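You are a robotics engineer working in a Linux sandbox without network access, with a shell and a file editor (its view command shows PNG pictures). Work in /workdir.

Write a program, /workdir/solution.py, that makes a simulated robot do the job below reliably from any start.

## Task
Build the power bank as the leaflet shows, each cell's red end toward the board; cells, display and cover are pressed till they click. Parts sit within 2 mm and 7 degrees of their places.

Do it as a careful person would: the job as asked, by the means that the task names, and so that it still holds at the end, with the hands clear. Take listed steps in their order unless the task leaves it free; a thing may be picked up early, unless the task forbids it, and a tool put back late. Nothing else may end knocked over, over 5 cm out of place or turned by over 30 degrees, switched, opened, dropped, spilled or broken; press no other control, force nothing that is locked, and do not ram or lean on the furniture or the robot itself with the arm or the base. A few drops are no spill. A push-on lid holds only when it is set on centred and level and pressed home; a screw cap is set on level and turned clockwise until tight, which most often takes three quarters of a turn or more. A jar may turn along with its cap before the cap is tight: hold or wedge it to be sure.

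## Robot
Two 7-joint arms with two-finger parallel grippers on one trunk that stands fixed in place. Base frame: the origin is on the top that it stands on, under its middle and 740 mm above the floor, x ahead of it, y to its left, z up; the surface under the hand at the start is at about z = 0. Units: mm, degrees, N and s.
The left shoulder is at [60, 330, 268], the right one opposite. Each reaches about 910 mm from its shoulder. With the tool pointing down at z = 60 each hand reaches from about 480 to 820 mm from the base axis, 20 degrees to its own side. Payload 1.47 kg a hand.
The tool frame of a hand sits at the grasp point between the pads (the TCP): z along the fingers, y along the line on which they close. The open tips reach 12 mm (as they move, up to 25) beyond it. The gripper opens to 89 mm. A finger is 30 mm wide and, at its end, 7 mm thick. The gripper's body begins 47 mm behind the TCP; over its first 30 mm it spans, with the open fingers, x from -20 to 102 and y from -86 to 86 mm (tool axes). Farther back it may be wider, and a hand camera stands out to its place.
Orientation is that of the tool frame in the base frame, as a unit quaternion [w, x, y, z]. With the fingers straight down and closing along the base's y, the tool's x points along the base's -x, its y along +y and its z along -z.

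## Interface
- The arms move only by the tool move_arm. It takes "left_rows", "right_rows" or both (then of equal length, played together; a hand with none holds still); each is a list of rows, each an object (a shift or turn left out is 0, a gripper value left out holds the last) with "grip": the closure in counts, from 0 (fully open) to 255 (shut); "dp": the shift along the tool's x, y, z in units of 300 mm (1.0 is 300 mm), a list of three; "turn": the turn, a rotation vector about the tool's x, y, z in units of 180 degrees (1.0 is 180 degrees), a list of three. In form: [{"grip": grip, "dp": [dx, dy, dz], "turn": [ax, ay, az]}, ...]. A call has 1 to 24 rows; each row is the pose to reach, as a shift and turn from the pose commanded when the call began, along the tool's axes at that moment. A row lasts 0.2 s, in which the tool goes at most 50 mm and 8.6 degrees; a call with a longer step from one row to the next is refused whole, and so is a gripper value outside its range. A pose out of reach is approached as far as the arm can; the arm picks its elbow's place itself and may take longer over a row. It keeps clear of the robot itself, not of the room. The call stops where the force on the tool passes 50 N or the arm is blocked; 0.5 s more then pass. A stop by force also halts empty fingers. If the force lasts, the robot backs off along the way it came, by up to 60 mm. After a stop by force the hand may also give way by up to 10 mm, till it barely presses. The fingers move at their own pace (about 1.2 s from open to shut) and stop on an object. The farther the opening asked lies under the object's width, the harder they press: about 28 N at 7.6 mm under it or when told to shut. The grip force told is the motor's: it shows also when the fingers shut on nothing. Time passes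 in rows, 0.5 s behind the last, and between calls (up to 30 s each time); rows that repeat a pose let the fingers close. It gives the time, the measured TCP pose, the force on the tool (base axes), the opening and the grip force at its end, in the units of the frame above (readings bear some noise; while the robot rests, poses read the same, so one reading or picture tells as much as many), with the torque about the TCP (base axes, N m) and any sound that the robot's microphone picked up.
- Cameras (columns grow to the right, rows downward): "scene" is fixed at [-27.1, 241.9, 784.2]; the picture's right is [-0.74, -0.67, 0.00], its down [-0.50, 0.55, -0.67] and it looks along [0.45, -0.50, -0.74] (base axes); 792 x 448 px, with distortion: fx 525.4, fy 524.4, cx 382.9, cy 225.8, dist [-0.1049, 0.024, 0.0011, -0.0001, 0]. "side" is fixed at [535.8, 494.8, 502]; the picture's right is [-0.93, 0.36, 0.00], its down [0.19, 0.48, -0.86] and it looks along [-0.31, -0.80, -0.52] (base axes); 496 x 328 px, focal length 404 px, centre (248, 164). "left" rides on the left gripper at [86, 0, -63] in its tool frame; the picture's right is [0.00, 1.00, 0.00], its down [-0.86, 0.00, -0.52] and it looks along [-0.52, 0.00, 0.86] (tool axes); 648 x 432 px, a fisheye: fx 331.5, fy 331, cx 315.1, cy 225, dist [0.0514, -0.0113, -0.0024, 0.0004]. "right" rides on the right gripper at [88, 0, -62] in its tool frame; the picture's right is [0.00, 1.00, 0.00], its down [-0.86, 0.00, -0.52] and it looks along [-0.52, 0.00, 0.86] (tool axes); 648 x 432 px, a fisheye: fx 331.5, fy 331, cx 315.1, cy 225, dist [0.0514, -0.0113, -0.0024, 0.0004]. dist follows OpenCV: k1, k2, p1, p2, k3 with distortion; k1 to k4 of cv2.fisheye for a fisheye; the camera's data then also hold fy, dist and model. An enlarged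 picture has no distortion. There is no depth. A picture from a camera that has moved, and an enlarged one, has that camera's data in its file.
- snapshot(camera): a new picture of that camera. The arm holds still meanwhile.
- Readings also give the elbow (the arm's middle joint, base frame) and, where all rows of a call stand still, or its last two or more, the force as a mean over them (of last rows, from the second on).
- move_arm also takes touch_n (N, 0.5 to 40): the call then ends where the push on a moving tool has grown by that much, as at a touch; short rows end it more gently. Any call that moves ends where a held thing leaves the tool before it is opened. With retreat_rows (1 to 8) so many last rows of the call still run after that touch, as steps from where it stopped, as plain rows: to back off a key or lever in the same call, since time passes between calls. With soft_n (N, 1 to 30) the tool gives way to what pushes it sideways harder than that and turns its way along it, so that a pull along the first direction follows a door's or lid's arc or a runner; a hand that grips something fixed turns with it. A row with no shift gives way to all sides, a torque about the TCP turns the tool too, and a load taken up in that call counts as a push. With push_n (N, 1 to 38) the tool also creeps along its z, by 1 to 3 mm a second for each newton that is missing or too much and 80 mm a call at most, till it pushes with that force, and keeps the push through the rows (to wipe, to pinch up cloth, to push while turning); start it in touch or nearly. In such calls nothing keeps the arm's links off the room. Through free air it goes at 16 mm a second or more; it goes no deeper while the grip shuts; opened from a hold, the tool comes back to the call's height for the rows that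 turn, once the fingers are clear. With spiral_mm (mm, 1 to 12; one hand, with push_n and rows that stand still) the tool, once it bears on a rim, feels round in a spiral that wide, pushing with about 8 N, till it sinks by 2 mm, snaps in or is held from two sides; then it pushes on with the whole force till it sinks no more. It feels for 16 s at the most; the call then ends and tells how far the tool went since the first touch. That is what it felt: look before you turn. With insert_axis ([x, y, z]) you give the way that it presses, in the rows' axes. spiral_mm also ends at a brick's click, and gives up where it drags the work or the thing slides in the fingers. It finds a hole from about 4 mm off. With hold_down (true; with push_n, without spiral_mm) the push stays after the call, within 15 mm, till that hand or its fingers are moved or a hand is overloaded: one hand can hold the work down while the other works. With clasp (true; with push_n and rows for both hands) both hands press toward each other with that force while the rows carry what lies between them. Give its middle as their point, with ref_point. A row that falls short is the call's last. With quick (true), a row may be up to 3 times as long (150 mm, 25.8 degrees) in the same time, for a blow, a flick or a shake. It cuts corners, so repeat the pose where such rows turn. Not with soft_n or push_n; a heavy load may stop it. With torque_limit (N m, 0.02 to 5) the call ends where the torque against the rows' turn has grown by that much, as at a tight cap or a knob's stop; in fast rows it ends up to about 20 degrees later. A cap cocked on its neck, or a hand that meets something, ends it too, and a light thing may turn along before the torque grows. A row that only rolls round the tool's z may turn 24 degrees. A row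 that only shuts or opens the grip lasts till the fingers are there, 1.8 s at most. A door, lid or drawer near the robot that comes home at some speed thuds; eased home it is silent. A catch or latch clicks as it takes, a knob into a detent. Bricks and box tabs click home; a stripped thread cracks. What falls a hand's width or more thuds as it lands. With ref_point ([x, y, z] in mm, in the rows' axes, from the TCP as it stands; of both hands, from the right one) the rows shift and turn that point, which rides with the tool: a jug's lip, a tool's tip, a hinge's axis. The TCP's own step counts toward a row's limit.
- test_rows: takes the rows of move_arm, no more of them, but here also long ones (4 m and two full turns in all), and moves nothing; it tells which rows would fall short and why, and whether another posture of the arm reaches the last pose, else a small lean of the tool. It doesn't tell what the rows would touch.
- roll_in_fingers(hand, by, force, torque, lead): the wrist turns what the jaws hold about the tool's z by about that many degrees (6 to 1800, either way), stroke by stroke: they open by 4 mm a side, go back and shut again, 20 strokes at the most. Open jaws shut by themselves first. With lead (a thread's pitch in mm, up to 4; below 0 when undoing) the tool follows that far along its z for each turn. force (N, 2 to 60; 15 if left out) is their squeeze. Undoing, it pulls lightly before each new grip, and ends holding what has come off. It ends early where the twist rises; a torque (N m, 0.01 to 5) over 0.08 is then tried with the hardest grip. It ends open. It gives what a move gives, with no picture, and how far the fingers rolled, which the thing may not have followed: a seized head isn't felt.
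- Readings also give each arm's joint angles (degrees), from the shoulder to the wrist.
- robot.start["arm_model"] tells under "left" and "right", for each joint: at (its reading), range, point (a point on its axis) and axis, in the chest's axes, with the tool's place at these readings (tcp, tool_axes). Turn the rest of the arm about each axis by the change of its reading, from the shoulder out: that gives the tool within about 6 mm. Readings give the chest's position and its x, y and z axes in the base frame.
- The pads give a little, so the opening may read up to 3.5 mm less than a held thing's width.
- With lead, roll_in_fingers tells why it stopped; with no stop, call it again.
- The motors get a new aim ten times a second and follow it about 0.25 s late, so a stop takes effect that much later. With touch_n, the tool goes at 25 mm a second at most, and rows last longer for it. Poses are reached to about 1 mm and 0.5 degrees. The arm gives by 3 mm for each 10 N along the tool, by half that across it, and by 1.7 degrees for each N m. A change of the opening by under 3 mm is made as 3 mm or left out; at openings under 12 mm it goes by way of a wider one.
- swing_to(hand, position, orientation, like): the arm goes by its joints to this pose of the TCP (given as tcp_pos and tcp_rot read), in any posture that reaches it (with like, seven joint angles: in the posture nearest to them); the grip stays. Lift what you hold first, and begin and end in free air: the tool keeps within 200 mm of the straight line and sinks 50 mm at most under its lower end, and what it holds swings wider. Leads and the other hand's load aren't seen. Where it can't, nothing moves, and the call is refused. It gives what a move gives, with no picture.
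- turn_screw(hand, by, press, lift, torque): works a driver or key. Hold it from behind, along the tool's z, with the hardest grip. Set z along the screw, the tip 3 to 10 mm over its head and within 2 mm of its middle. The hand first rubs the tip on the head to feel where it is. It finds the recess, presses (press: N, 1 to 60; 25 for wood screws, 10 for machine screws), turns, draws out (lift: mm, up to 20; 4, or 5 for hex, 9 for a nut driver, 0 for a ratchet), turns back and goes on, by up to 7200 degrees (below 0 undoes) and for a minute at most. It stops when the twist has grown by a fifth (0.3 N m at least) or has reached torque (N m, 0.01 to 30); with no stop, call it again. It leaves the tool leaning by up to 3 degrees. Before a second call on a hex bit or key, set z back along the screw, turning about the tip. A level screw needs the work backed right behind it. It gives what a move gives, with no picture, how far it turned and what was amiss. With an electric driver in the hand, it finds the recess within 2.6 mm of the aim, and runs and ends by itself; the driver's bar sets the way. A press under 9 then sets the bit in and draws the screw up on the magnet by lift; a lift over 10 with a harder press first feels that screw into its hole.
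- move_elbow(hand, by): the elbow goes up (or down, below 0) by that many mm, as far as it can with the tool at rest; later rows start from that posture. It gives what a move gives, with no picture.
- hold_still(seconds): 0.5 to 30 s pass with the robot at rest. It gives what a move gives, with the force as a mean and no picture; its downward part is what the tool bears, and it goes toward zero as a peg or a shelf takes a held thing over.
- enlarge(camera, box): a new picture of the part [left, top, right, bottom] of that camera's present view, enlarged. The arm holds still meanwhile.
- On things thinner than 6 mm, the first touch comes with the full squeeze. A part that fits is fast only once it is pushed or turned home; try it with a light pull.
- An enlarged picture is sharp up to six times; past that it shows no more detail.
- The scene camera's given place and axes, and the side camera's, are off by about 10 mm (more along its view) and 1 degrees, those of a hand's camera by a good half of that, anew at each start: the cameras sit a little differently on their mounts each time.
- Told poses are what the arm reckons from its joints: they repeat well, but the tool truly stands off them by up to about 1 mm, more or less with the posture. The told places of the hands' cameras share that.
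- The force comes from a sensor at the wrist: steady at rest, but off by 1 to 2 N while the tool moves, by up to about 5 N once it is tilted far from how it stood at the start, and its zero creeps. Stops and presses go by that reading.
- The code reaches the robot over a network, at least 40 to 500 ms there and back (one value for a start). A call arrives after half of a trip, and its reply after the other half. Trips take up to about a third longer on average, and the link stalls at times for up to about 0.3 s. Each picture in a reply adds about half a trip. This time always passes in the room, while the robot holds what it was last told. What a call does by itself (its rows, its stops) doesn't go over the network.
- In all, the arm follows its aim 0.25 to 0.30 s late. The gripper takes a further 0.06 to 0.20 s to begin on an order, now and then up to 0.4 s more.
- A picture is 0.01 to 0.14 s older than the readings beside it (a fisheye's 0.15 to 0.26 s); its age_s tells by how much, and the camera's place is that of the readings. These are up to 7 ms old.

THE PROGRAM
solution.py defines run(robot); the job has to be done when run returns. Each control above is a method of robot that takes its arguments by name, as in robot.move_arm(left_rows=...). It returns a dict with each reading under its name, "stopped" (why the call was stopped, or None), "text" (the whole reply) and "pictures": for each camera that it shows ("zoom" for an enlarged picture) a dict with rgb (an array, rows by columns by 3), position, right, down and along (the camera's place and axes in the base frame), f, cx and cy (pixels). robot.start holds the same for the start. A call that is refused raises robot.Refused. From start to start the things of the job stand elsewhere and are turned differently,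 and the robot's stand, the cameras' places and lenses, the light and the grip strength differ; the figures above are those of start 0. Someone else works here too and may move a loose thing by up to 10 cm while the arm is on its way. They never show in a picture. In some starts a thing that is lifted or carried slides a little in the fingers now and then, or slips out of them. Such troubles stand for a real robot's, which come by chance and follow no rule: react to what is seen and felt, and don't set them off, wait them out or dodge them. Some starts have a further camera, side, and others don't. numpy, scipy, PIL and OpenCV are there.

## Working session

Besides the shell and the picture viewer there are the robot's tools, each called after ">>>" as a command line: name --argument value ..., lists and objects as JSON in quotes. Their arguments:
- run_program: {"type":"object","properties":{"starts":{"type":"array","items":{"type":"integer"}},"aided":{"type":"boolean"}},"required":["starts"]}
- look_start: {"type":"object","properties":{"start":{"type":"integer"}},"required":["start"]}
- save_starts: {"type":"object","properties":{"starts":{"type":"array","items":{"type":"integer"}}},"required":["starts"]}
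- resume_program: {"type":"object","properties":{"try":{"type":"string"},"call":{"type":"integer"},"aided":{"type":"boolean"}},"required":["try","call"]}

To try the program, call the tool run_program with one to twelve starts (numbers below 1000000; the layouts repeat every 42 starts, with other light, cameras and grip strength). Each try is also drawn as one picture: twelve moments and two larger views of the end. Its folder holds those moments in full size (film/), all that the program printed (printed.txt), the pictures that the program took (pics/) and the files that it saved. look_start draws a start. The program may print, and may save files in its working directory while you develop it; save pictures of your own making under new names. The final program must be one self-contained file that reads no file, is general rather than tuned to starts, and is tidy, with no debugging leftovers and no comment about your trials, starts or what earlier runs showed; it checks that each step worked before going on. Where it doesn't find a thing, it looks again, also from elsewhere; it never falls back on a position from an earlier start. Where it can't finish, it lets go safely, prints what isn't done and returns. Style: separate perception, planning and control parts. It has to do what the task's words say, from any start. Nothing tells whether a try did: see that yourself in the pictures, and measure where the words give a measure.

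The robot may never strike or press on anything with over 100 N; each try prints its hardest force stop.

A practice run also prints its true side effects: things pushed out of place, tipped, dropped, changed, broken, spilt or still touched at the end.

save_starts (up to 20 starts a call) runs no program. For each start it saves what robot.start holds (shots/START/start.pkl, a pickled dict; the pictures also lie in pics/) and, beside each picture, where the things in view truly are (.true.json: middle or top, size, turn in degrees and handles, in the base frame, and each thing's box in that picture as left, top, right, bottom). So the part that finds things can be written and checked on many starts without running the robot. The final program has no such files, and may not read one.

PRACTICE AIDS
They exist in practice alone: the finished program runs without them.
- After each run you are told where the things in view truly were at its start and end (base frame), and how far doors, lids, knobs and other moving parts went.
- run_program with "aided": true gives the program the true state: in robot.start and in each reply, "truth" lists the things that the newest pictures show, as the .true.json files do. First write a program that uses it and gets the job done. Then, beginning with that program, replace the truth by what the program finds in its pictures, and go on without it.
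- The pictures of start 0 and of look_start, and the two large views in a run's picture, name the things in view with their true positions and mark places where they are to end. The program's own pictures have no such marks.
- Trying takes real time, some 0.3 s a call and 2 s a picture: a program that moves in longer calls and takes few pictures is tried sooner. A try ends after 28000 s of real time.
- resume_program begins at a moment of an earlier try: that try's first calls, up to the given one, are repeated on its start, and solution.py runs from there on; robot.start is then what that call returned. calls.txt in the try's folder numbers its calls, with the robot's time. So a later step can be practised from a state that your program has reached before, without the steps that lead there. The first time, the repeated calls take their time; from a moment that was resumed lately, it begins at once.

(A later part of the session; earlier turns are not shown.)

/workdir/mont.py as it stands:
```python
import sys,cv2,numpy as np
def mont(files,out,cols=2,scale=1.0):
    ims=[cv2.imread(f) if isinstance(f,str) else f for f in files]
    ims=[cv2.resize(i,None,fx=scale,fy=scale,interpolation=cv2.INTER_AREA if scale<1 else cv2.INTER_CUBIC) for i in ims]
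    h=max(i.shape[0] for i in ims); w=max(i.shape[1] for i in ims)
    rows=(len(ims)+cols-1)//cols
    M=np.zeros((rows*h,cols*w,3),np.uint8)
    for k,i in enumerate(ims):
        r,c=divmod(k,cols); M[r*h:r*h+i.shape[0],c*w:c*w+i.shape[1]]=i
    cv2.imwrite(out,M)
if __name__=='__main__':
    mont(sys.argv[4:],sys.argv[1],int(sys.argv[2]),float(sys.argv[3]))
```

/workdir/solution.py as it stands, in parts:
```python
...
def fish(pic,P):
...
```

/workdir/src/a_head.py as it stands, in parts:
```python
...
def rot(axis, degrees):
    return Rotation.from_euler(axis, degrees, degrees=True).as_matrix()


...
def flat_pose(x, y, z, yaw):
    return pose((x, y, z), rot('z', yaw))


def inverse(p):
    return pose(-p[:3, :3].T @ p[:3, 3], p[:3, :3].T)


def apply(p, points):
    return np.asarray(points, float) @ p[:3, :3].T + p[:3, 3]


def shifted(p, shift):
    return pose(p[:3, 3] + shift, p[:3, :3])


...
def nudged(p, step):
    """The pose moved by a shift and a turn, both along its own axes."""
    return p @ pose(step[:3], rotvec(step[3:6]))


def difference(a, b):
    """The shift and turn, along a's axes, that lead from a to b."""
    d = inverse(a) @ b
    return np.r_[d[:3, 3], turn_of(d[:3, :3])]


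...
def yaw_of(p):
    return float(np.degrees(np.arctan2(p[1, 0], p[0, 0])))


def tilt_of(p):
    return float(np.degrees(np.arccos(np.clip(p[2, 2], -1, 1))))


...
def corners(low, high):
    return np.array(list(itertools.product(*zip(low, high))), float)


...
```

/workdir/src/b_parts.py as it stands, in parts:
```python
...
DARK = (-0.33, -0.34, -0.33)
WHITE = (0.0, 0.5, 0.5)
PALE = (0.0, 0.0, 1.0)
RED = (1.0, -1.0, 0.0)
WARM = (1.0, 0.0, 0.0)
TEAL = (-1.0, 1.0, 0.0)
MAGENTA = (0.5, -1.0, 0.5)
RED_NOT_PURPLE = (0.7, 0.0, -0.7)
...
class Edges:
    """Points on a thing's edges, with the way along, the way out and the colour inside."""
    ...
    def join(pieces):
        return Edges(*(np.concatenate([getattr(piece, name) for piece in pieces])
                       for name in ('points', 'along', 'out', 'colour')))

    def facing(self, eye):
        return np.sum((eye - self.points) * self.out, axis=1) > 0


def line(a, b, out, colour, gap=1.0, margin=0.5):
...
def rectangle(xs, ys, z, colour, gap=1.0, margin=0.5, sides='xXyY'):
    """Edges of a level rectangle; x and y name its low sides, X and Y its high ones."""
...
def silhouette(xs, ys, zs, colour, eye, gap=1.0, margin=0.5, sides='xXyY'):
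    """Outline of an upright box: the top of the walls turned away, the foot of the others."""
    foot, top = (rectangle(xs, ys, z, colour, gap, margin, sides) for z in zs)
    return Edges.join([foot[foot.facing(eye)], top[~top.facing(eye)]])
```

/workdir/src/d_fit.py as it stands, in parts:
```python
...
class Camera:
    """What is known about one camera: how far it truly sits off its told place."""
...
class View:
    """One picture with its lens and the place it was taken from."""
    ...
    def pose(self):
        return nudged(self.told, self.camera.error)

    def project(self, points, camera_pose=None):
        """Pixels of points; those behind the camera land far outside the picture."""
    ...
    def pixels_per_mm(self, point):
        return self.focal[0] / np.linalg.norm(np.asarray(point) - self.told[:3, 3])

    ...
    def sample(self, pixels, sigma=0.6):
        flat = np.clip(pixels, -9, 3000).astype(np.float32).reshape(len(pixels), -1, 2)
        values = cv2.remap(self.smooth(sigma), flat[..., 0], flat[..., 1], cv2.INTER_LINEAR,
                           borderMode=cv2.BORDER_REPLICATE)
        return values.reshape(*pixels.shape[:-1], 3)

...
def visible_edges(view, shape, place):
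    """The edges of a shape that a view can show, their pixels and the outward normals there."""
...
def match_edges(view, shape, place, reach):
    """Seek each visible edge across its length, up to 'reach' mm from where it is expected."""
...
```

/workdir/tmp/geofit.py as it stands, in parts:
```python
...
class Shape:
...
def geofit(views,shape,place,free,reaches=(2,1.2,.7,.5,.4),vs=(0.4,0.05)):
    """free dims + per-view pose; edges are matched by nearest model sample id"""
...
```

View /workdir/tmp/a.png

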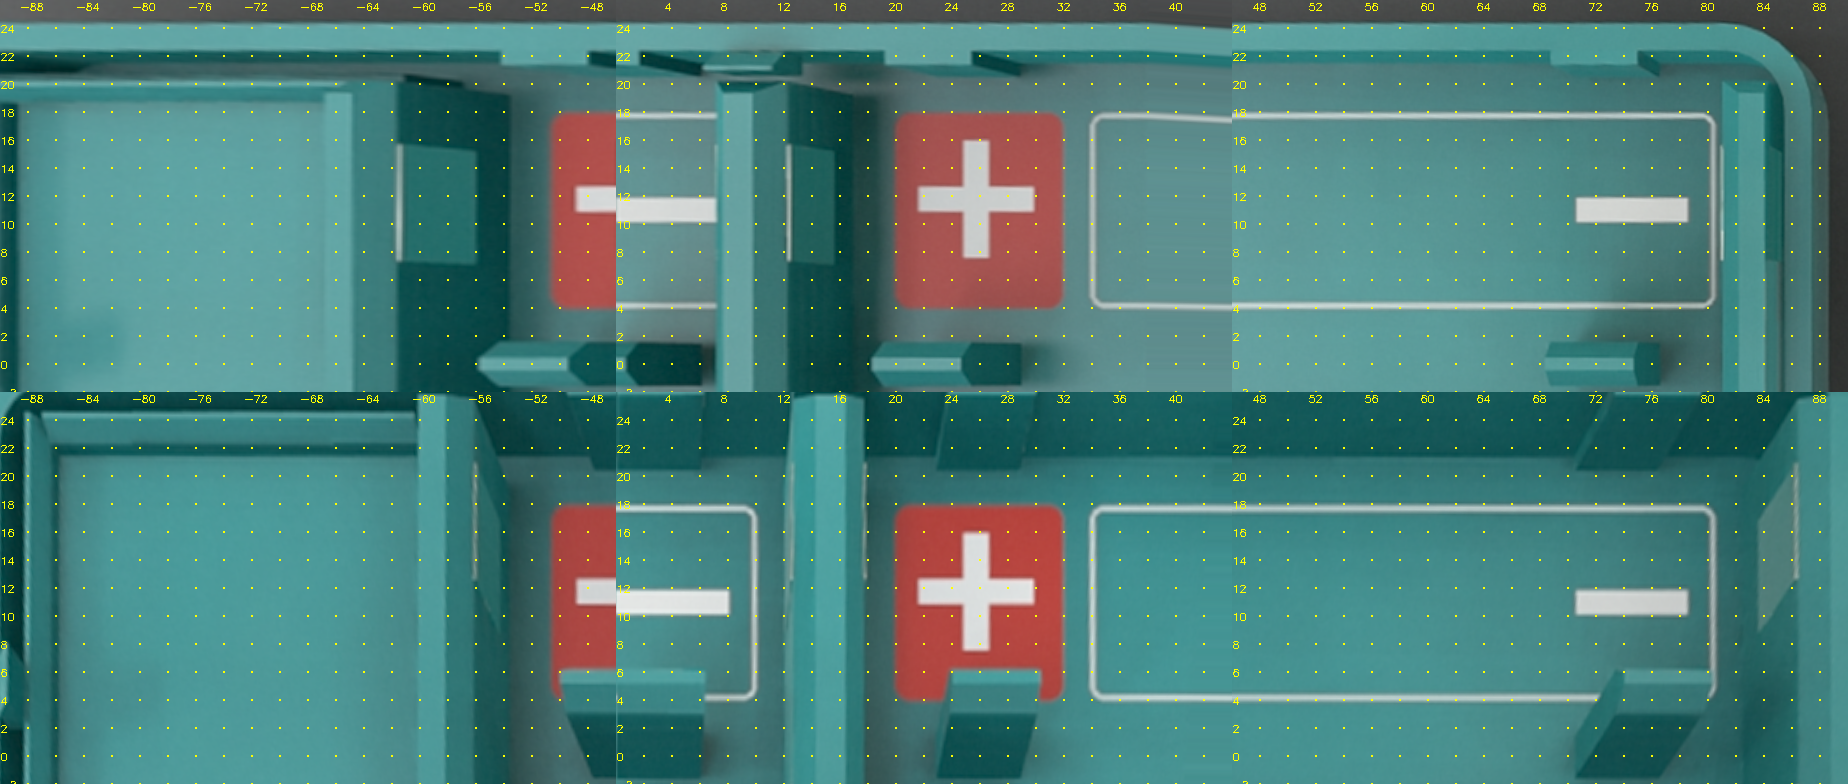

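```bash
cd /workdir; cat > tmp/geofit2.py <<'E'
from geofit import *
def board_edges(p,eye):
    out=[]
    for s in (-1,1):
        out.append(rectangle((p['ux0'],p['ux1']),(s*p['uy0'],s*p['uy1']),p['top'],WARM,.6,.8))
        b=rectangle((p['bx0'],p['bx1']),(s*p['by0'],s*p['by1']),p['btop'],DARK,.6,.8,'X'+'yY'[s>0])
        out.append(b[~b.facing(eye)])
    f=rectangle((-p['hx'],p['hx']),(-p['hy'],p['hy']),p['foot'],(0,0,-1),1,.8)
    out.append(f[f.facing(eye)])
    return Edges.join(out)
def display_edges(p,eye):
    out=[rectangle((-p['fx'],p['fx']),(p['ry'],p['fy']),8,RED,.5,.5),rectangle((-p['fx'],p['fx']),(-p['fy'],p['ry']),8,DARK,.6,.5,'xXy')]
    out.append(silhouette((-p['hx'],p['hx']),(-p['hy'],p['hy']),(p['foot'],p['top']),WARM,eye,.8,.8))
    return Edges.join(out)
def cover_edges(p,eye):
    return Edges.join([rectangle((p['wx0'],p['wx1']),(-p['wy'],p['wy']),13,DARK,1,3),silhouette((-p['L'],p['L']),(-p['W'],p['W']),(p['foot'],p['top']),PALE,eye,2,7.5)])
def ring(x,radius,angles,out,colour):
    c,s=np.cos(angles),np.sin(angles); n=len(angles)
    return Edges(np.c_[np.full(n,x),radius*c,radius*s],np.c_[0*c,-s,c],np.c_[np.full(n,out[0]),out[1]*c,out[1]*s],np.tile(colour,(n,1)))
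def cell_edges(p,eye):
    b=np.arctan2(eye[2],eye[1]); r=p['r']; half=np.arccos(9.2/np.hypot(eye[1],eye[2]))
    out=[]
    for s in (-1,1):
        n=np.array([0,np.cos(b+s*half),np.sin(b+s*half)])
        out.append(line(n*r+(-27,0,0),n*r+(31,0,0),n,MAGENTA,1.2))
    arc=np.radians(np.linspace(-65,65,21))
    out.append(ring(p['band'],r,b+arc,(1,0),RED_NOT_PURPLE))
    for s,k in ((-1,'e0'),(1,'e1')):
        if s*eye[0]>34: out.append(ring(p[k],p['re'],b+np.pi+arc,(0,1),MAGENTA))
        else: out.append(ring(p[k],p['re'],b+arc,(s,0),MAGENTA))
    return Edges.join(out)
def start_pose(views,shape,pl):
    best=None
    for dx in np.arange(-2,2.1,1):
      for dy in np.arange(-2,2.1,1):
        q=shifted(pl,(dx,dy,0)); sc=0
        for v in views:
            m=match_edges(v,shape,q,.7); sc+=m.weights.sum()
        if best is None or sc>best[0]: best=(sc,q)
    return best[1]
def spin(pl,d=1.3): return nudged(pl,[0,0,0,0,0,d])
V=lambda a,b:[View(S[i][4],camR) for i in range(a,b)]
allims=[]
for fn,p,views,pl,fixed in (
 (board_edges,dict(ux0=-12.4,ux1=-3.2,uy0=3.3,uy1=18,top=7,bx0=-1.6,bx1=12.5,by0=14.2,by1=18,btop=7,hx=12.5,hy=18,foot=0),V(24,29),flat_pose(288,98,10,-104.7),('top','bx0','by0','hx')),
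 (display_edges,dict(fx=5.05,fy=11.1,ry=7,hx=6,hy=12,foot=0,top=7.9),V(29,34),flat_pose(359,78,10,-104.7),()),
 (cover_edges,dict(wx0=-77,wx1=-57,wy=15,L=88.5,W=23.4,foot=0,top=12.5),V(19,24),flat_pose(453.5,-137,3,-88.7),()),
 (cell_edges,dict(r=9.2,band=-23,e0=-32.3,e1=32.3,re=8.6),V(34,39),flat_pose(264,-171,9.2,-92.7),('e1',))):
    sh=Shape(fn,p); pl=start_pose(views,sh,pl)
    ims=geofit(views,sh,pl,[k for k in p if k not in fixed],reaches=(2,1.5,1.2,.7,.5,.4),vs=(.4,.1)); allims+=[ims[0],ims[2],ims[4]]
mont(allims,'tmp/a.png',4,.7)
E
cd /workdir; python3 tmp/geofit2.py
```

```text
224 217 0.18 [ 1.56  0.63 -0.25 -0.    0.01  0.02] | 224 216 0.17 [ 1.39 -0.26 -0.35 -0.03  0.01 -0.  ] | 224 223 0.3 [ 0.19  0.31  0.89 -1.83  3.19  0.88] | 220 220 0.09 [-0.2  -0.    0.46  0.04 -1.2   0.01] | 198 184 0.19 [-0.37 -0.52  0.03  2.99 -0.02 -0.14] | 
{'ux0': -11.93, 'ux1': -3.36, 'uy0': 3.16, 'uy1': 17.71, 'top': 7.0, 'bx0': -1.6, 'bx1': 12.62, 'by0': 14.2, 'by1': 17.9, 'btop': 6.64, 'hx': 12.5, 'hy': 17.55, 'foot': 0.46}
[287.26  99.39   9.01] -104.60456938004025 1.135931547656786
212 212 0.06 [ 0.18  0.04  0.04 -0.01 -0.02  0.01] | 212 212 0.07 [ 0.09 -0.04 -0.04 -0.   -0.01 -0.01] | 212 212 0.11 [ 0.12  0.23 -0.09 -0.01  0.01  0.  ] | 212 212 0.06 [-0.41 -0.05 -0.12  0.02  0.08  0.01] | 212 212 0.05 [-0.9  -1.07  0.32  0.   -0.03 -0.01] | 
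{'fx': 4.94, 'fy': 10.89, 'ry': 6.86, 'hx': 5.95, 'hy': 11.89, 'foot': 0.68, 'top': 7.66}
[358.4   78.73   9.77] -104.47656679532159 0.14418683323671608
278 278 0.05 [-0.04  0.02 -0.02  0.01 -0.08  0.11] | 278 257 0.08 [ 0.42 -0.23 -0.46 -0.01  0.47 -0.15] | 278 278 0.11 [-0.02 -0.12  0.19 -0.03  0.03  0.07] | 278 278 0.08 [-0.02  0.09  0.14  0.02  0.1  -0.01] | 278 241 0.08 [-0.14  0.23 -0.06  0.01 -0.08 -0.04] | 
{'wx0': -76.44, 'wx1': -56.61, 'wy': 14.85, 'L': 88.36, 'W': 23.31, 'foot': -0.26, 'top': 11.63}
[ 453.42 -136.39    3.12] -88.68795129478582 0.2637893201154668
159 159 0.65 [ 0.23 -1.12 -0.08 -0.01 -0.02  0.08] | 159 158 0.47 [ 0.11 -0.2  -0.51  0.01  0.07 -0.11] | 159 155 0.6 [-0.13  0.08  0.56  0.   -0.02  0.05] | 159 145 0.78 [-0.05  0.32  0.04 -0.01  0.01 -0.05] | 159 159 0.48 [-1.23  0.02  0.04  0.   -0.01  0.  ] | 
{'r': 8.98, 'band': -21.11, 'e0': -30.9, 'e1': 32.3, 're': 8.22}
[ 263.53 -170.37   10.98] -92.71372888197935 0.4206316110616201
```

View /workdir/tmp/a.png

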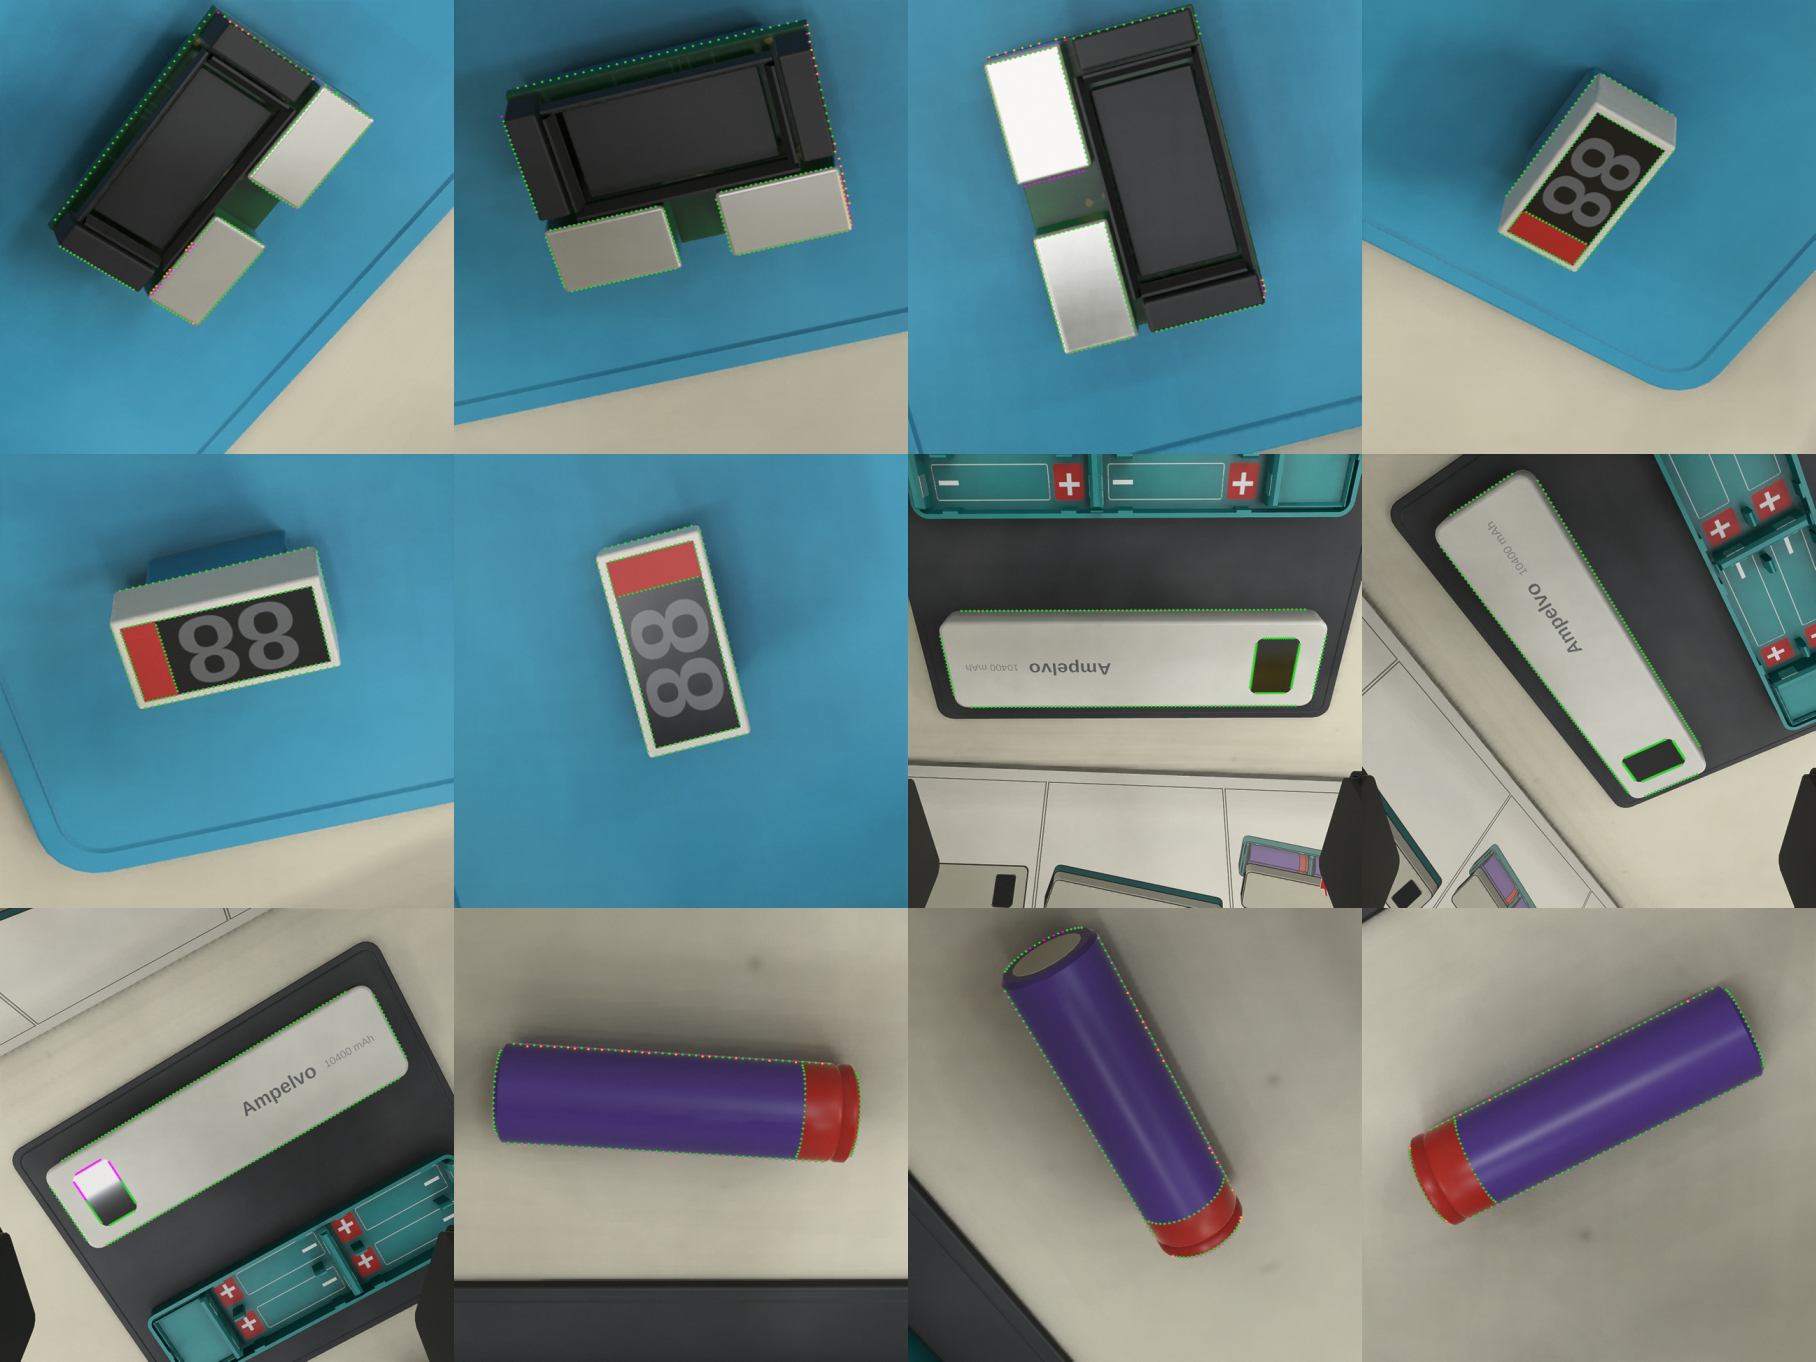

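```bash
cd /workdir; cat >> src/b_parts.py <<'E'


def ring(x, radius, angles, axial, radial, colour):
    """An arc round the x axis whose way out is axial or radial."""
    c, s, ones = np.cos(angles), np.sin(angles), np.ones(len(angles))
    return Edges(np.c_[x * ones, radius * c, radius * s], np.c_[0 * c, -s, c],
                 np.c_[axial * ones, radial * c, radial * s], np.tile(colour, (len(angles), 1)))


class Shape:
    """A kind of thing: its box, its edges as seen from an eye, and the walls that hide them."""
    name, low, high, walls = '', (0, 0, 0), (0, 0, 0), ()

    def edges(self, eye):
        raise NotImplementedError

    @property
    def middle(self):
        return (np.array(self.low) + self.high) / 2


class Case(Shape):
    name, low, high = 'case', (-88.8, -23.5, 0), (88.8, 23.5, 13)
    RIM, DIVIDER, FLOOR = 9.8, 11.9, 2.0
    BAYS, LANES = (-20.8, 50.0), (-11.05, 11.05)
    BOARD_SEAT = pose((-71.55, 0, 6.5))
    COVER_SEAT = pose((0, 0, RIM))
    walls = ([((-89, 21.4, 0), (89, 23.3, 9.4)), ((-89, -23.3, 0), (89, -21.4, 9.4))]
             + [((x - 2.6, -20, 0), (x + 2.6, 20, 11.5)) for x in (-56.3, 14.6, 85.4)]
             + [((x + dx - 3.3, -1.8, 0), (x + dx + 3.3, 1.8, 11)) for x in BAYS for dx in (-23.9, 23.9)])

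    def __init__(self, content=()):
        """'content' holds the boxes of what is already built in."""
        self.walls = [*Case.walls, *content]
        self.marks = Edges.join([piece for x in self.BAYS for y in self.LANES for piece in self._marks(x, y)])

    def _marks(self, x, y):
        yield rectangle((x - 30, x - 17.95), (y - 7, y + 7), self.FLOOR, RED, 1.5, 1.5)
        yield rectangle((x + 20.8, x + 28.9), (y - 0.9, y + 0.9), self.FLOOR, WARM, 1.5, 0.6)
        x, y = x - 24.15, y + 0.8
        for sign, tip in ((-1, 'xy'), (1, 'XY')):
            yield rectangle((x + sign * 0.9, x + sign * 4.2), (y - 0.9, y + 0.9), self.FLOOR, WHITE, 1, 0.6,
                            'yY' + tip[0])
            yield rectangle((x - 0.9, x + 0.9), (y + sign * 0.9, y + sign * 4.2), self.FLOOR, WHITE, 1, 0.6,
                            'xX' + tip[1])

    def edges(self, eye):
        outer = Edges.join([silhouette((-88.8, 88.8), (-23.5, 23.5), (1.0, self.RIM), TEAL, eye, gap, 7.5, sides)
                            for gap, sides in ((2, 'yY'), (0.8, 'xX'))])
        inner = rectangle((-86.9, 86.9), (-21.6, 21.6), self.RIM, DARK, 2, 6, 'xyY')
        return Edges.join([self.marks, outer, inner[~inner.facing(eye)]])

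    @classmethod
    def cell_seat(cls, bay, lane):
        return pose((cls.BAYS[bay], cls.LANES[lane], cls.FLOOR + Cell.RADIUS))


class Board(Shape):
    name, low, high = 'board', (-12.5, -18, 0), (12.5, 18, 7)
    DISPLAY_SEAT = pose((4.8, 0, 4.0))

    def edges(self, eye):
        pieces = []
        for sign, side in ((-1, 'y'), (1, 'Y')):
            pieces.append(rectangle((-12.35, -3.25), (sign * 3.25, sign * 17.95), 6.8, WARM, 0.6, 0.8))
            block = rectangle((-1.7, 12.45), (sign * 14.2, sign * 18), 6.8, DARK, 0.6, 0.8, 'X' + side)
            pieces.append(block[~block.facing(eye)])
        return Edges.join(pieces)


class Display(Shape):
    name, low, high = 'display', (-6, -12, 0), (6, 12, 8)

    def edges(self, eye):
        return Edges.join([rectangle((-5, 5), (6.95, 11), 8, RED, 0.5),
                           rectangle((-5, 5), (-11, 6.95), 8, DARK, 0.6, 0.5, 'xXy'),
                           silhouette((-6, 6), (-12, 12), (0.6, 7.66), WARM, eye, 0.8, 0.8)])


class Cell(Shape):
    name, low, high = 'cell', (-32.5, -9.2, -9.2), (32.5, 9.2, 9.2)
    RADIUS = 9.2

    def edges(self, eye):
        bearing = np.arctan2(eye[2], eye[1])
        half = np.arccos(min(1.0, self.RADIUS / max(np.hypot(eye[1], eye[2]), 1e-6)))
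        arc = bearing + np.radians(np.linspace(-65, 65, 25))
        pieces = [ring(-22.1, 9.1, arc, 1, 0, RED_NOT_PURPLE)]
        for sign in (-1, 1):
            out = np.array([0, np.cos(bearing + sign * half), np.sin(bearing + sign * half)])
            pieces.append(line(9.1 * out + (-27, 0, 0), 9.1 * out + (31, 0, 0), out, MAGENTA, 1.2))
            if sign * eye[0] > 34:
                pieces.append(ring(sign * 32, 8.3, arc + np.pi, 0, 1, MAGENTA))
            else:
                pieces.append(ring(sign * 32, 8.3, arc, sign, 0, MAGENTA))
        return Edges.join(pieces)


class Cover(Shape):
    name, low, high = 'cover', (-88.8, -23.5, 0), (88.8, 23.5, 13)

    def edges(self, eye):
        return Edges.join([rectangle((-76.85, -56.85), (-14.95, 14.95), 13, DARK, 0.7, 3)]
                          + [silhouette((-88.8, 88.8), (-23.45, 23.45), (-0.2, 11.65), PALE, eye, gap, 7.5, sides)
                             for gap, sides in ((2, 'yY'), (0.8, 'xX'))])
E
cat >> src/d_fit.py <<'E'


@dataclass
class Fit:
    """A fitted pose; 'quality' is the share of the visible edges that lie where they should."""
    pose: np.ndarray
    quality: float
    count: int

    def good(self, quality=0.6, count=40):
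        return self.quality >= quality and self.count >= count


def search(view, shape, start, span, turn, step=1.0):
    """The pose near 'start' (shifted along its x and y, turned about its z) with the best edges."""
    edges, _, normals = visible_edges(view, shape, start)
    if len(edges) < 12:
        return start
    every = slice(None, None, 1 + len(edges) // 160)
    edges, normals = edges[every], normals[every]
    turn_step = np.degrees(step / np.abs(edges.points[:, :2]).max())
    steps = [np.arange(-int(np.ceil(limit / size)), int(np.ceil(limit / size)) + 1) * size
             for limit, size in zip((*np.broadcast_to(span, 2), turn), (step, step, turn_step))]
    shifts = np.array([(x, y, 0) for x in steps[0] for y in steps[1]])
    width = max(1.0, 0.7 * step * view.pixels_per_mm(start[:3, 3]))
    best = (-np.inf, start)
    for yaw in steps[2]:
        pixels = view.project(apply(start, shifts[:, None] + edges.points @ rot('z', yaw).T))
        drop = np.einsum('snc,nc->sn', view.sample(pixels - width * normals, 0.6 * width)
                         - view.sample(pixels + width * normals, 0.6 * width), edges.colour)
        score = np.maximum(np.tanh(drop / 35), -0.3).mean(axis=1)
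        if score.max() > best[0]:
            best = (score.max(), start @ pose(shifts[score.argmax()], rot('z', yaw)))
    return best[1]


def edge_system(matches, place, reach, move):
    """Weighted gaps (mm) of matched edges and their slopes; move(step) gives part and camera pose."""
    scale = matches.view.pixels_per_mm(place[:3, 3])
    gaps = matches.gaps(*move(np.zeros(6))) / scale
    slopes = np.stack([(matches.gaps(*move(1e-3 * e)) / scale - gaps) / 1e-3 for e in np.eye(6)], axis=1)
    weights = matches.weights / np.sqrt(1 + (gaps / max(0.3 * reach, 0.5 / scale)) ** 2)
    weights = weights * np.sqrt(30 / max(len(gaps), 30)) / max(0.06, 0.3 / scale)
    return gaps * weights, slopes * weights[:, None]


def refine(view, shape, start, spread, prior=None, reaches=(1.6, 1.0, 0.6, 0.4)):
    """Fit a pose to the edges; 'spread' tells how far it may lie from 'prior' along each axis."""
    place, prior, stiffness = start, start if prior is None else prior, 1 / np.asarray(spread, float)
    for reach in reaches:
        matches = match_edges(view, shape, place, reach)
        if len(matches.points) < 10:
            return Fit(place, 0.0, matches.asked)
        for _ in range(3):
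            gaps, slopes = edge_system(matches, place, reach, lambda step: (nudged(place, step), None))
            step = np.linalg.lstsq(np.vstack([slopes, np.diag(stiffness)]),
                                   -np.r_[gaps, stiffness * difference(prior, place)], rcond=None)[0]
            place = nudged(place, step)
    matches = match_edges(view, shape, place, reaches[-1])
    tolerance = max(0.9, 0.25 * view.pixels_per_mm(place[:3, 3]))
    return Fit(place, np.sum(np.abs(matches.gaps(place)) < tolerance) / max(matches.asked, 1), matches.asked)


def locate(view, shape, guess, span, turn, spread):
    """Search within 'span' mm and 'turn' degrees of a guess, then fit."""
    start = guess
    if np.max(span) > 5:
        start = search(view, shape, start, span, turn, 2.0)
        span, turn = 2.0, min(turn, np.degrees(2.0 / max(shape.high[:2])))
    return refine(view, shape, search(view, shape, start, span, turn, 0.7), spread)


def calibrate(camera, sightings):
    """Set a hand camera's error so that all (view, fitted pose) of one resting thing agree."""
    seen = [(view.told, inverse(view.pose) @ place) for view, place in sightings]

    def residuals(x):
        common = nudged(sightings[0][1], x[6:])
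        gaps = [difference(common, nudged(told, x[:6]) @ relative) / (0.3, 0.3, 0.3, 0.15, 0.15, 0.08)
                for told, relative in seen]
        return np.r_[np.concatenate(gaps), x[:3] / 6, x[3:6] / 0.8]

    solution = least_squares(residuals, np.r_[camera.error, np.zeros(6)], loss='soft_l1', f_scale=1.5)
    camera.error = solution.x[:6]
    return nudged(sightings[0][1], solution.x[6:]), float(np.sqrt(np.mean(solution.fun[:-6] ** 2)))
E
cat > tmp/ex_ctl.py <<'E'
import pickle
DOWN=np.diag([-1.,1,-1])
def tip_reach(w): return 12+np.sqrt(55**2-(w/2-9)**2)-42.05
def counts(w): return int(np.clip(round(255*(1-w/89)),0,255))
def q2R(q): return Rotation.from_quat([q[1],q[2],q[3],q[0]]).as_matrix()
def R2q(R):
    q=Rotation.from_matrix(R).as_quat(); return [q[3],q[0],q[1],q[2]]
class H:
    def __init__(s,robot,side,state=None):
        s.r=robot; s.side=side; s.cam=Camera(); s.read(robot.start)
        v=View(robot.snapshot(camera=side)['pictures'][side],s.cam); s.mount=inverse(s.pose)@v.told; s.fish=v; s.log=[]
    def read(s,r):
        s.last=r; s.pose=pose(r[s.side+'_tcp_pos'],q2R(r[s.side+'_tcp_rot'])); s.width=r[s.side+'_width']; s.force=np.array(r[s.side+'_wrist_force'])
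        for k in r:
            if 'sound' in k or 'heard' in k: print('SOUND',k,r[k])
    def go(s,t,step=40,**kw):
        while True:
            d=difference(s.pose,t); n=max(1,int(np.ceil(np.linalg.norm(d[:3])/step)),int(np.ceil(np.linalg.norm(d[3:])/8)))
            rows=[{'dp':list(d[:3]*k/n/300),'turn':list(d[3:]*k/n/180)} for k in range(1,min(n,24)+1)]
            r=s.r.move_arm(**{s.side+'_rows':rows},**kw); s.read(r)
            if n<=24 or r['stopped']: break
        if r['stopped']: print('stopped',r['stopped'][:110],s.force)
        return r
    def grip(s,w):
        r=s.r.move_arm(**{s.side+'_rows':[{'grip':counts(w)}]}); s.read(r); return r
    def blockers(s):
        w=s.width/2; t=tip_reach(s.width)
        return [(s.pose,(-16.5,min(a*(w-1),a*(w+13)),-40),(16.5,max(a*(w-1),a*(w+13)),t+1)) for a in (-1,1)]
    def zoom(s,pts,margin=6):
        u=s.fish.project(np.atleast_2d(pts),nudged(s.pose@s.mount,s.cam.error)); lo,hi=u.min(0)-margin,u.max(0)+margin
        c=(lo+hi)/2; h=max(54,(hi-lo).max()/2)
        box=[max(0,c[0]-h),max(0,c[1]-h),min(648,c[0]+h),min(432,c[1]+h)]
        p=s.r.enlarge(camera=s.side,box=[float(b) for b in box])['pictures']['zoom']; v=View(p,s.cam); v.blockers=s.blockers()
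        s.log.append((p,s.pose,s.width)); return v
def look_pose(h,target,yaw,dist,tilt):
    R=rot('z',yaw)@DOWN@rot('y',31.06-tilt); along=R@h.mount[:3,2]
    return pose(np.array(target)-along*dist-R@h.mount[:3,3],R)
def truth_pose(t):
    c=np.array(t['centre']); 
    if 'cell' not in t['name']: c[2]=t['foot_top_z'][0]
    return pose(c,rot('z',t['yaw']))
def show(tag,f,ref=None):
    print(tag,'q=%.2f n=%d'%(f.quality,f.count),np.round(f.pose[:3,3],2),'yaw %.2f tilt %.2f'%(yaw_of(f.pose),tilt_of(f.pose)),'' if ref is None else np.round(difference(ref,f.pose),2))
def box(shape,pl): return apply(pl,corners(shape.low,shape.high))
E
cat > ex.py <<'E'
def run(robot):
    L=H(robot,'left'); A=H(robot,'right')
    L.go(pose([350,300,300],rot('z',10)@DOWN))
    T={}
    for t in robot.start['truth']: T.setdefault(t['name'],[]).append(truth_pose(t))
    A.read(robot.swing_to(hand='right',position=[380,-250,200],orientation=R2q(rot('z',90)@DOWN),like=[14,-20,0,130,0,70,100]))
    case=T['power bank case'][0]; CS=Case(); sights=[]
    c=case[:3,3]
    for yaw,tilt,off in ((90,15,(0,0,0)),(90,15,(90,0,0)),(90,15,(-90,0,0)),(150,31,(0,0,0)),(210,0,(0,0,0)),(270,31,(0,0,0)),(180,20,(0,70,0)),(180,20,(0,-70,0))):
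        A.go(look_pose(A,c+off,yaw,230,tilt)); v=A.zoom(box(CS,case),14)
        f=locate(v,CS,case,10,3,(20,20,10,3,3,10)); show('case',f); sights.append((v,f.pose))
    case,rms=calibrate(A.cam,sights); print(np.round(A.cam.error,2),rms,np.round(case[:3,3],2),yaw_of(case),tilt_of(case))
    for v,p in sights: show('re',refine(v,CS,case,(5,5,5,2,2,2)),case)
    base=pose(c+(0,0,70),rot('z',180)@DOWN); A.go(base); p0=A.pose
    rng=np.random.default_rng(0)
    cmd=np.zeros(3)
    for d in ([0,0,-10],[0,0,10],[.6,0,0],[.6,0,0],[-1,0,0],[0,1,0],[0,-2,0],[0,0,-2],[0,0,-2],[0,0,-2],[0,0,-1],[0,0,-1],[0,0,-.6],[0,0,-.6],[0,0,-5],[0,0,15]):
        A.go(shifted(A.pose,d)); cmd+=d
        v=A.zoom(apply(case,[[-30,0,0],[30,0,0]])); f=refine(v,CS,case,(5,5,5,.01,.01,2))
        print(d,'meas-cmd',np.round(A.pose[:3,3]-base[:3,3]-cmd,2),np.round(difference(base,A.pose)[3:],2),'case',np.round(f.pose[:3,3]-c,2))
    pickle.dump((A.cam.error,case,T,A.log),open('state.pkl','wb'))
E
cat src/a_head.py src/b_parts.py src/d_fit.py tmp/ex_ctl.py ex.py > solution.py
```

```text
(no output)
```

>>> run_program --starts '[23]' --aided true

```text
start 23: the program ran to its end; ended at 52 s after 53 calls; force stops 0; side effects: none; picture: runs/008_start23/film.png
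truly, at the start (base frame, mm): power bank case middle [362.0, -138.0, 10.0], turned -90.0 degrees; charger board middle [288.0, 98.0, 14.0], turned -106.0 degrees; purple cell middle [182.0, -104.0, 9.0], turned -38.0 degrees; purple cell middle [255.0, -258.0, 9.0], turned 15.0 degrees; purple cell middle [264.0, -171.0, 9.0], turned -94.0 degrees; purple cell middle [436.0, -391.0, 11.0], turned -151.0 degrees; charge display middle [359.0, 78.0, 14.0], turned -106.0 degrees; power bank cover middle [454.0, -138.0, 10.0], turned -90.0 degrees; small parts mat middle [321.0, 88.0, 5.0], turned -106.0 degrees; cell mat middle [384.0, -332.0, 4.0], turned -97.0 degrees; scrap tray middle [399.0, 213.0, 11.0], turned -90.0 degrees; power bank leaflet middle [631.0, -91.0, 133.0], turned -93.0 degrees; black work mat middle [404.0, -138.0, 2.0], turned -90.0 degrees; phone cover middle [369.0, 398.0, 29.0], turned -90.0 degrees
truly, at the end (base frame, mm): power bank case middle [362.0, -138.0, 10.0], turned -90.0 degrees; charger board middle [288.0, 98.0, 14.0], turned -106.0 degrees; purple cell middle [182.0, -104.0, 9.0], turned -38.0 degrees; purple cell middle [255.0, -258.0, 9.0], turned 15.0 degrees; purple cell middle [264.0, -171.0, 9.0], turned -94.0 degrees; purple cell middle [436.0, -391.0, 11.0], turned -151.0 degrees; charge display middle [359.0, 78.0, 14.0], turned -106.0 degrees; power bank cover middle [454.0, -138.0, 10.0], turned -90.0 degrees; black work mat middle [404.0, -138.0, 2.0], turned -90.0 degrees; cell mat middle [384.0, -332.0, 4.0], turned -97.0 degrees; small parts mat middle [321.0, 88.0, 5.0], turned -106.0 degrees; power bank leaflet middle [631.0, -91.0, 133.0], turned -93.0 degrees; phone cover middle [369.0, 398.0, 29.0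], turned -90.0 degrees; scrap tray middle [399.0, 213.0, 11.0], turned -90.0 degrees; orange phone leaflet middle [633.0, 398.0, 133.0], turned -90.0 degrees; blue battery middle [429.0, 590.0, 14.0], turned -90.0 degrees
32.05    3.6 ] yaw -89.77 tilt 0.29 
case q=0.98 n=591 [ 365.98 -135.39    4.27] yaw -89.63 tilt 0.08 
stopped stopped in row 4 (right hand): the arm was blocked (forearm on something outside); the commanded pose is now t [-0.3 -0.3  0.3]
case q=0.98 n=648 [ 365.74 -136.03    4.82] yaw -89.72 tilt 0.26 
[ 0.96  2.54  3.45 -0.14  0.03  0.18] 0.7299389265705473 [ 361.77 -136.57    2.56] -89.87453655154036 0.009229843086704896
re q=0.97 n=739 [ 362.   -136.22    3.13] yaw -89.84 tilt 0.11 [-0.35  0.23  0.57 -0.05  0.09  0.04]
re q=0.99 n=561 [ 361.98 -136.71    2.57] yaw -89.82 tilt 0.19 [0.14 0.21 0.01 0.18 0.04 0.06]
re q=0.99 n=585 [ 361.5  -136.62    2.7 ] yaw -89.95 tilt 0.16 [ 0.05 -0.27  0.14 -0.16  0.03 -0.08]
re q=0.97 n=643 [ 361.7  -136.62    2.67] yaw -89.94 tilt 0.16 [ 0.05 -0.07  0.11  0.14 -0.09 -0.07]
re q=0.97 n=739 [ 361.77 -136.45    2.52] yaw -89.86 tilt 0.10 [-0.12 -0.   -0.04 -0.09 -0.06  0.01]
re q=0.93 n=629 [ 361.72 -136.49    2.22] yaw -89.91 tilt 0.14 [-0.08 -0.05 -0.34  0.02  0.12 -0.04]
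re q=0.98 n=591 [ 361.71 -136.46    2.17] yaw -89.79 tilt 0.12 [-0.11 -0.06 -0.39 -0.12 -0.02  0.08]
re q=0.98 n=648 [ 361.8  -137.13    2.56] yaw -89.88 tilt 0.14 [ 0.56  0.03  0.    0.11 -0.1  -0.01]
[0, 0, -10] meas-cmd [1.4 0.8 1.6] [ 0.34  0.11 -0.  ] case [-0.86  1.57 -0.45]
[0, 0, 10] meas-cmd [0.7 1.  0.9] [ 0.34  0.11 -0.  ] case [-0.61  1.3  -0.61]
[0.6, 0, 0] meas-cmd [1.2 1.1 0.9] [ 0.34  0.11 -0.  ] case [-0.73  1.45 -0.96]
[0.6, 0, 0] meas-cmd [0.7 1.1 0.9] [ 0.34  0.11 -0.  ] case [-0.72  1.41 -0.93]
[-1, 0, 0] meas-cmd [1.7 1.1 0.9] [ 0.34  0.11 -0.  ] case [-0.72  1.43 -0.93]
[0, 1, 0] meas-cmd [1.6 1.3 1.9] [ 0.34  0.11 -0.  ] case [-0.52  1.32 -0.68]
[0, -2, 0] meas-cmd [1.3 0.7 1.6] [ 0.34  0.11 -0.  ] case [-0.51  1.44 -0.6 ]
[0, 0, -2] meas-cmd [1.5 1.  1.4] [ 0.34  0.11 -0.  ] case [-0.51  1.39 -0.26]
[0, 0, -2] meas-cmd [1.2 1.  1.3] [ 0.34  0.11 -0.  ] case [-0.5   1.44 -0.38]
[0, 0, -2] meas-cmd [1.1 1.1 1.4] [ 0.34  0.11 -0.  ] case [-0.59  1.4  -0.61]
[0, 0, -1] meas-cmd [1.2 1.1 1.4] [ 0.34  0.11 -0.  ] case [-0.72  1.44 -0.78]
[0, 0, -1] meas-cmd [1.1 1.1 1.3] [ 0.34  0.11 -0.  ] case [-0.58  1.55 -0.5 ]
[0, 0, -0.6] meas-cmd [1.2 1.1 0.9] [ 0.34  0.11 -0.  ] case [-0.53  1.45 -0.7 ]
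[0, 0, -0.6] meas-cmd [1.2 1.1 1.5] [ 0.34  0.11 -0.  ] case [-0.56  1.45 -0.64]
[0, 0, -5] meas-cmd [1.5 1.2 1. ] [ 0.34  0.11 -0.  ] case [-0.51  1.26 -0.6 ]
[0, 0, 15] meas-cmd [0.3 0.7 1.6] [ 0.34  0.11 -0.  ] case [ 0.17  1.46 -0.44]
```

```bash
cd /workdir; head -12 runs/008_start23/printed.txt | cut -c1-170; sed -n 12,22p runs/008_start23/calls.txt; ls runs/008_start23/film; python3 mont.py tmp/a.png 2 0.8 runs/008_start23/film/0[3-6]*.png
```

```text
case q=0.97 n=739 [ 363.08 -140.11    5.66] yaw -89.67 tilt 0.05 
case q=0.98 n=583 [ 363.05 -140.87    4.98] yaw -89.65 tilt 0.26 
case q=0.98 n=583 [ 362.56 -140.25    5.34] yaw -89.79 tilt 0.15 
case q=0.97 n=643 [ 366.08 -137.91    4.03] yaw -89.80 tilt 0.33 
stopped stopped in row 9 (right hand): the arm was blocked (forearm on something outside); the commanded pose is now t [-0.1 -0.1 -0.1]
case q=0.97 n=739 [ 364.63 -134.37    5.7 ] yaw -89.69 tilt 0.05 
case q=0.93 n=629 [ 360.65 -132.05    3.6 ] yaw -89.77 tilt 0.29 
case q=0.98 n=591 [ 365.98 -135.39    4.27] yaw -89.63 tilt 0.08 
stopped stopped in row 4 (right hand): the arm was blocked (forearm on something outside); the commanded pose is now t [-0.3 -0.3  0.3]
case q=0.98 n=648 [ 365.74 -136.03    4.82] yaw -89.72 tilt 0.26 
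[ 0.96  2.54  3.45 -0.14  0.03  0.18] 0.7299389265705473 [ 361.77 -136.57    2.56] -89.87453655154036 0.009229843086704896
re q=0.97 n=739 [ 362.   -136.22    3.13] yaw -89.84 tilt 0.11 [-0.35  0.23  0.57 -0.05  0.09  0.04]
12 14.6 s enlarge
13 18.1 s move_arm
14 18.4 s enlarge
15 21.4 s move_arm
16 21.6 s enlarge
17 25.0 s move_arm
18 25.2 s enlarge
19 27.5 s move_arm
20 27.7 s enlarge
21 29.6 s move_arm
22 30.6 s move_arm
00_0s.png
01_6s.png
02_12s.png
03_12s.png
04_18s.png
05_25s.png
06_31s.png
07_36s.png
08_42s.png
09_42s.png
10_47s.png
11_52s.png
```

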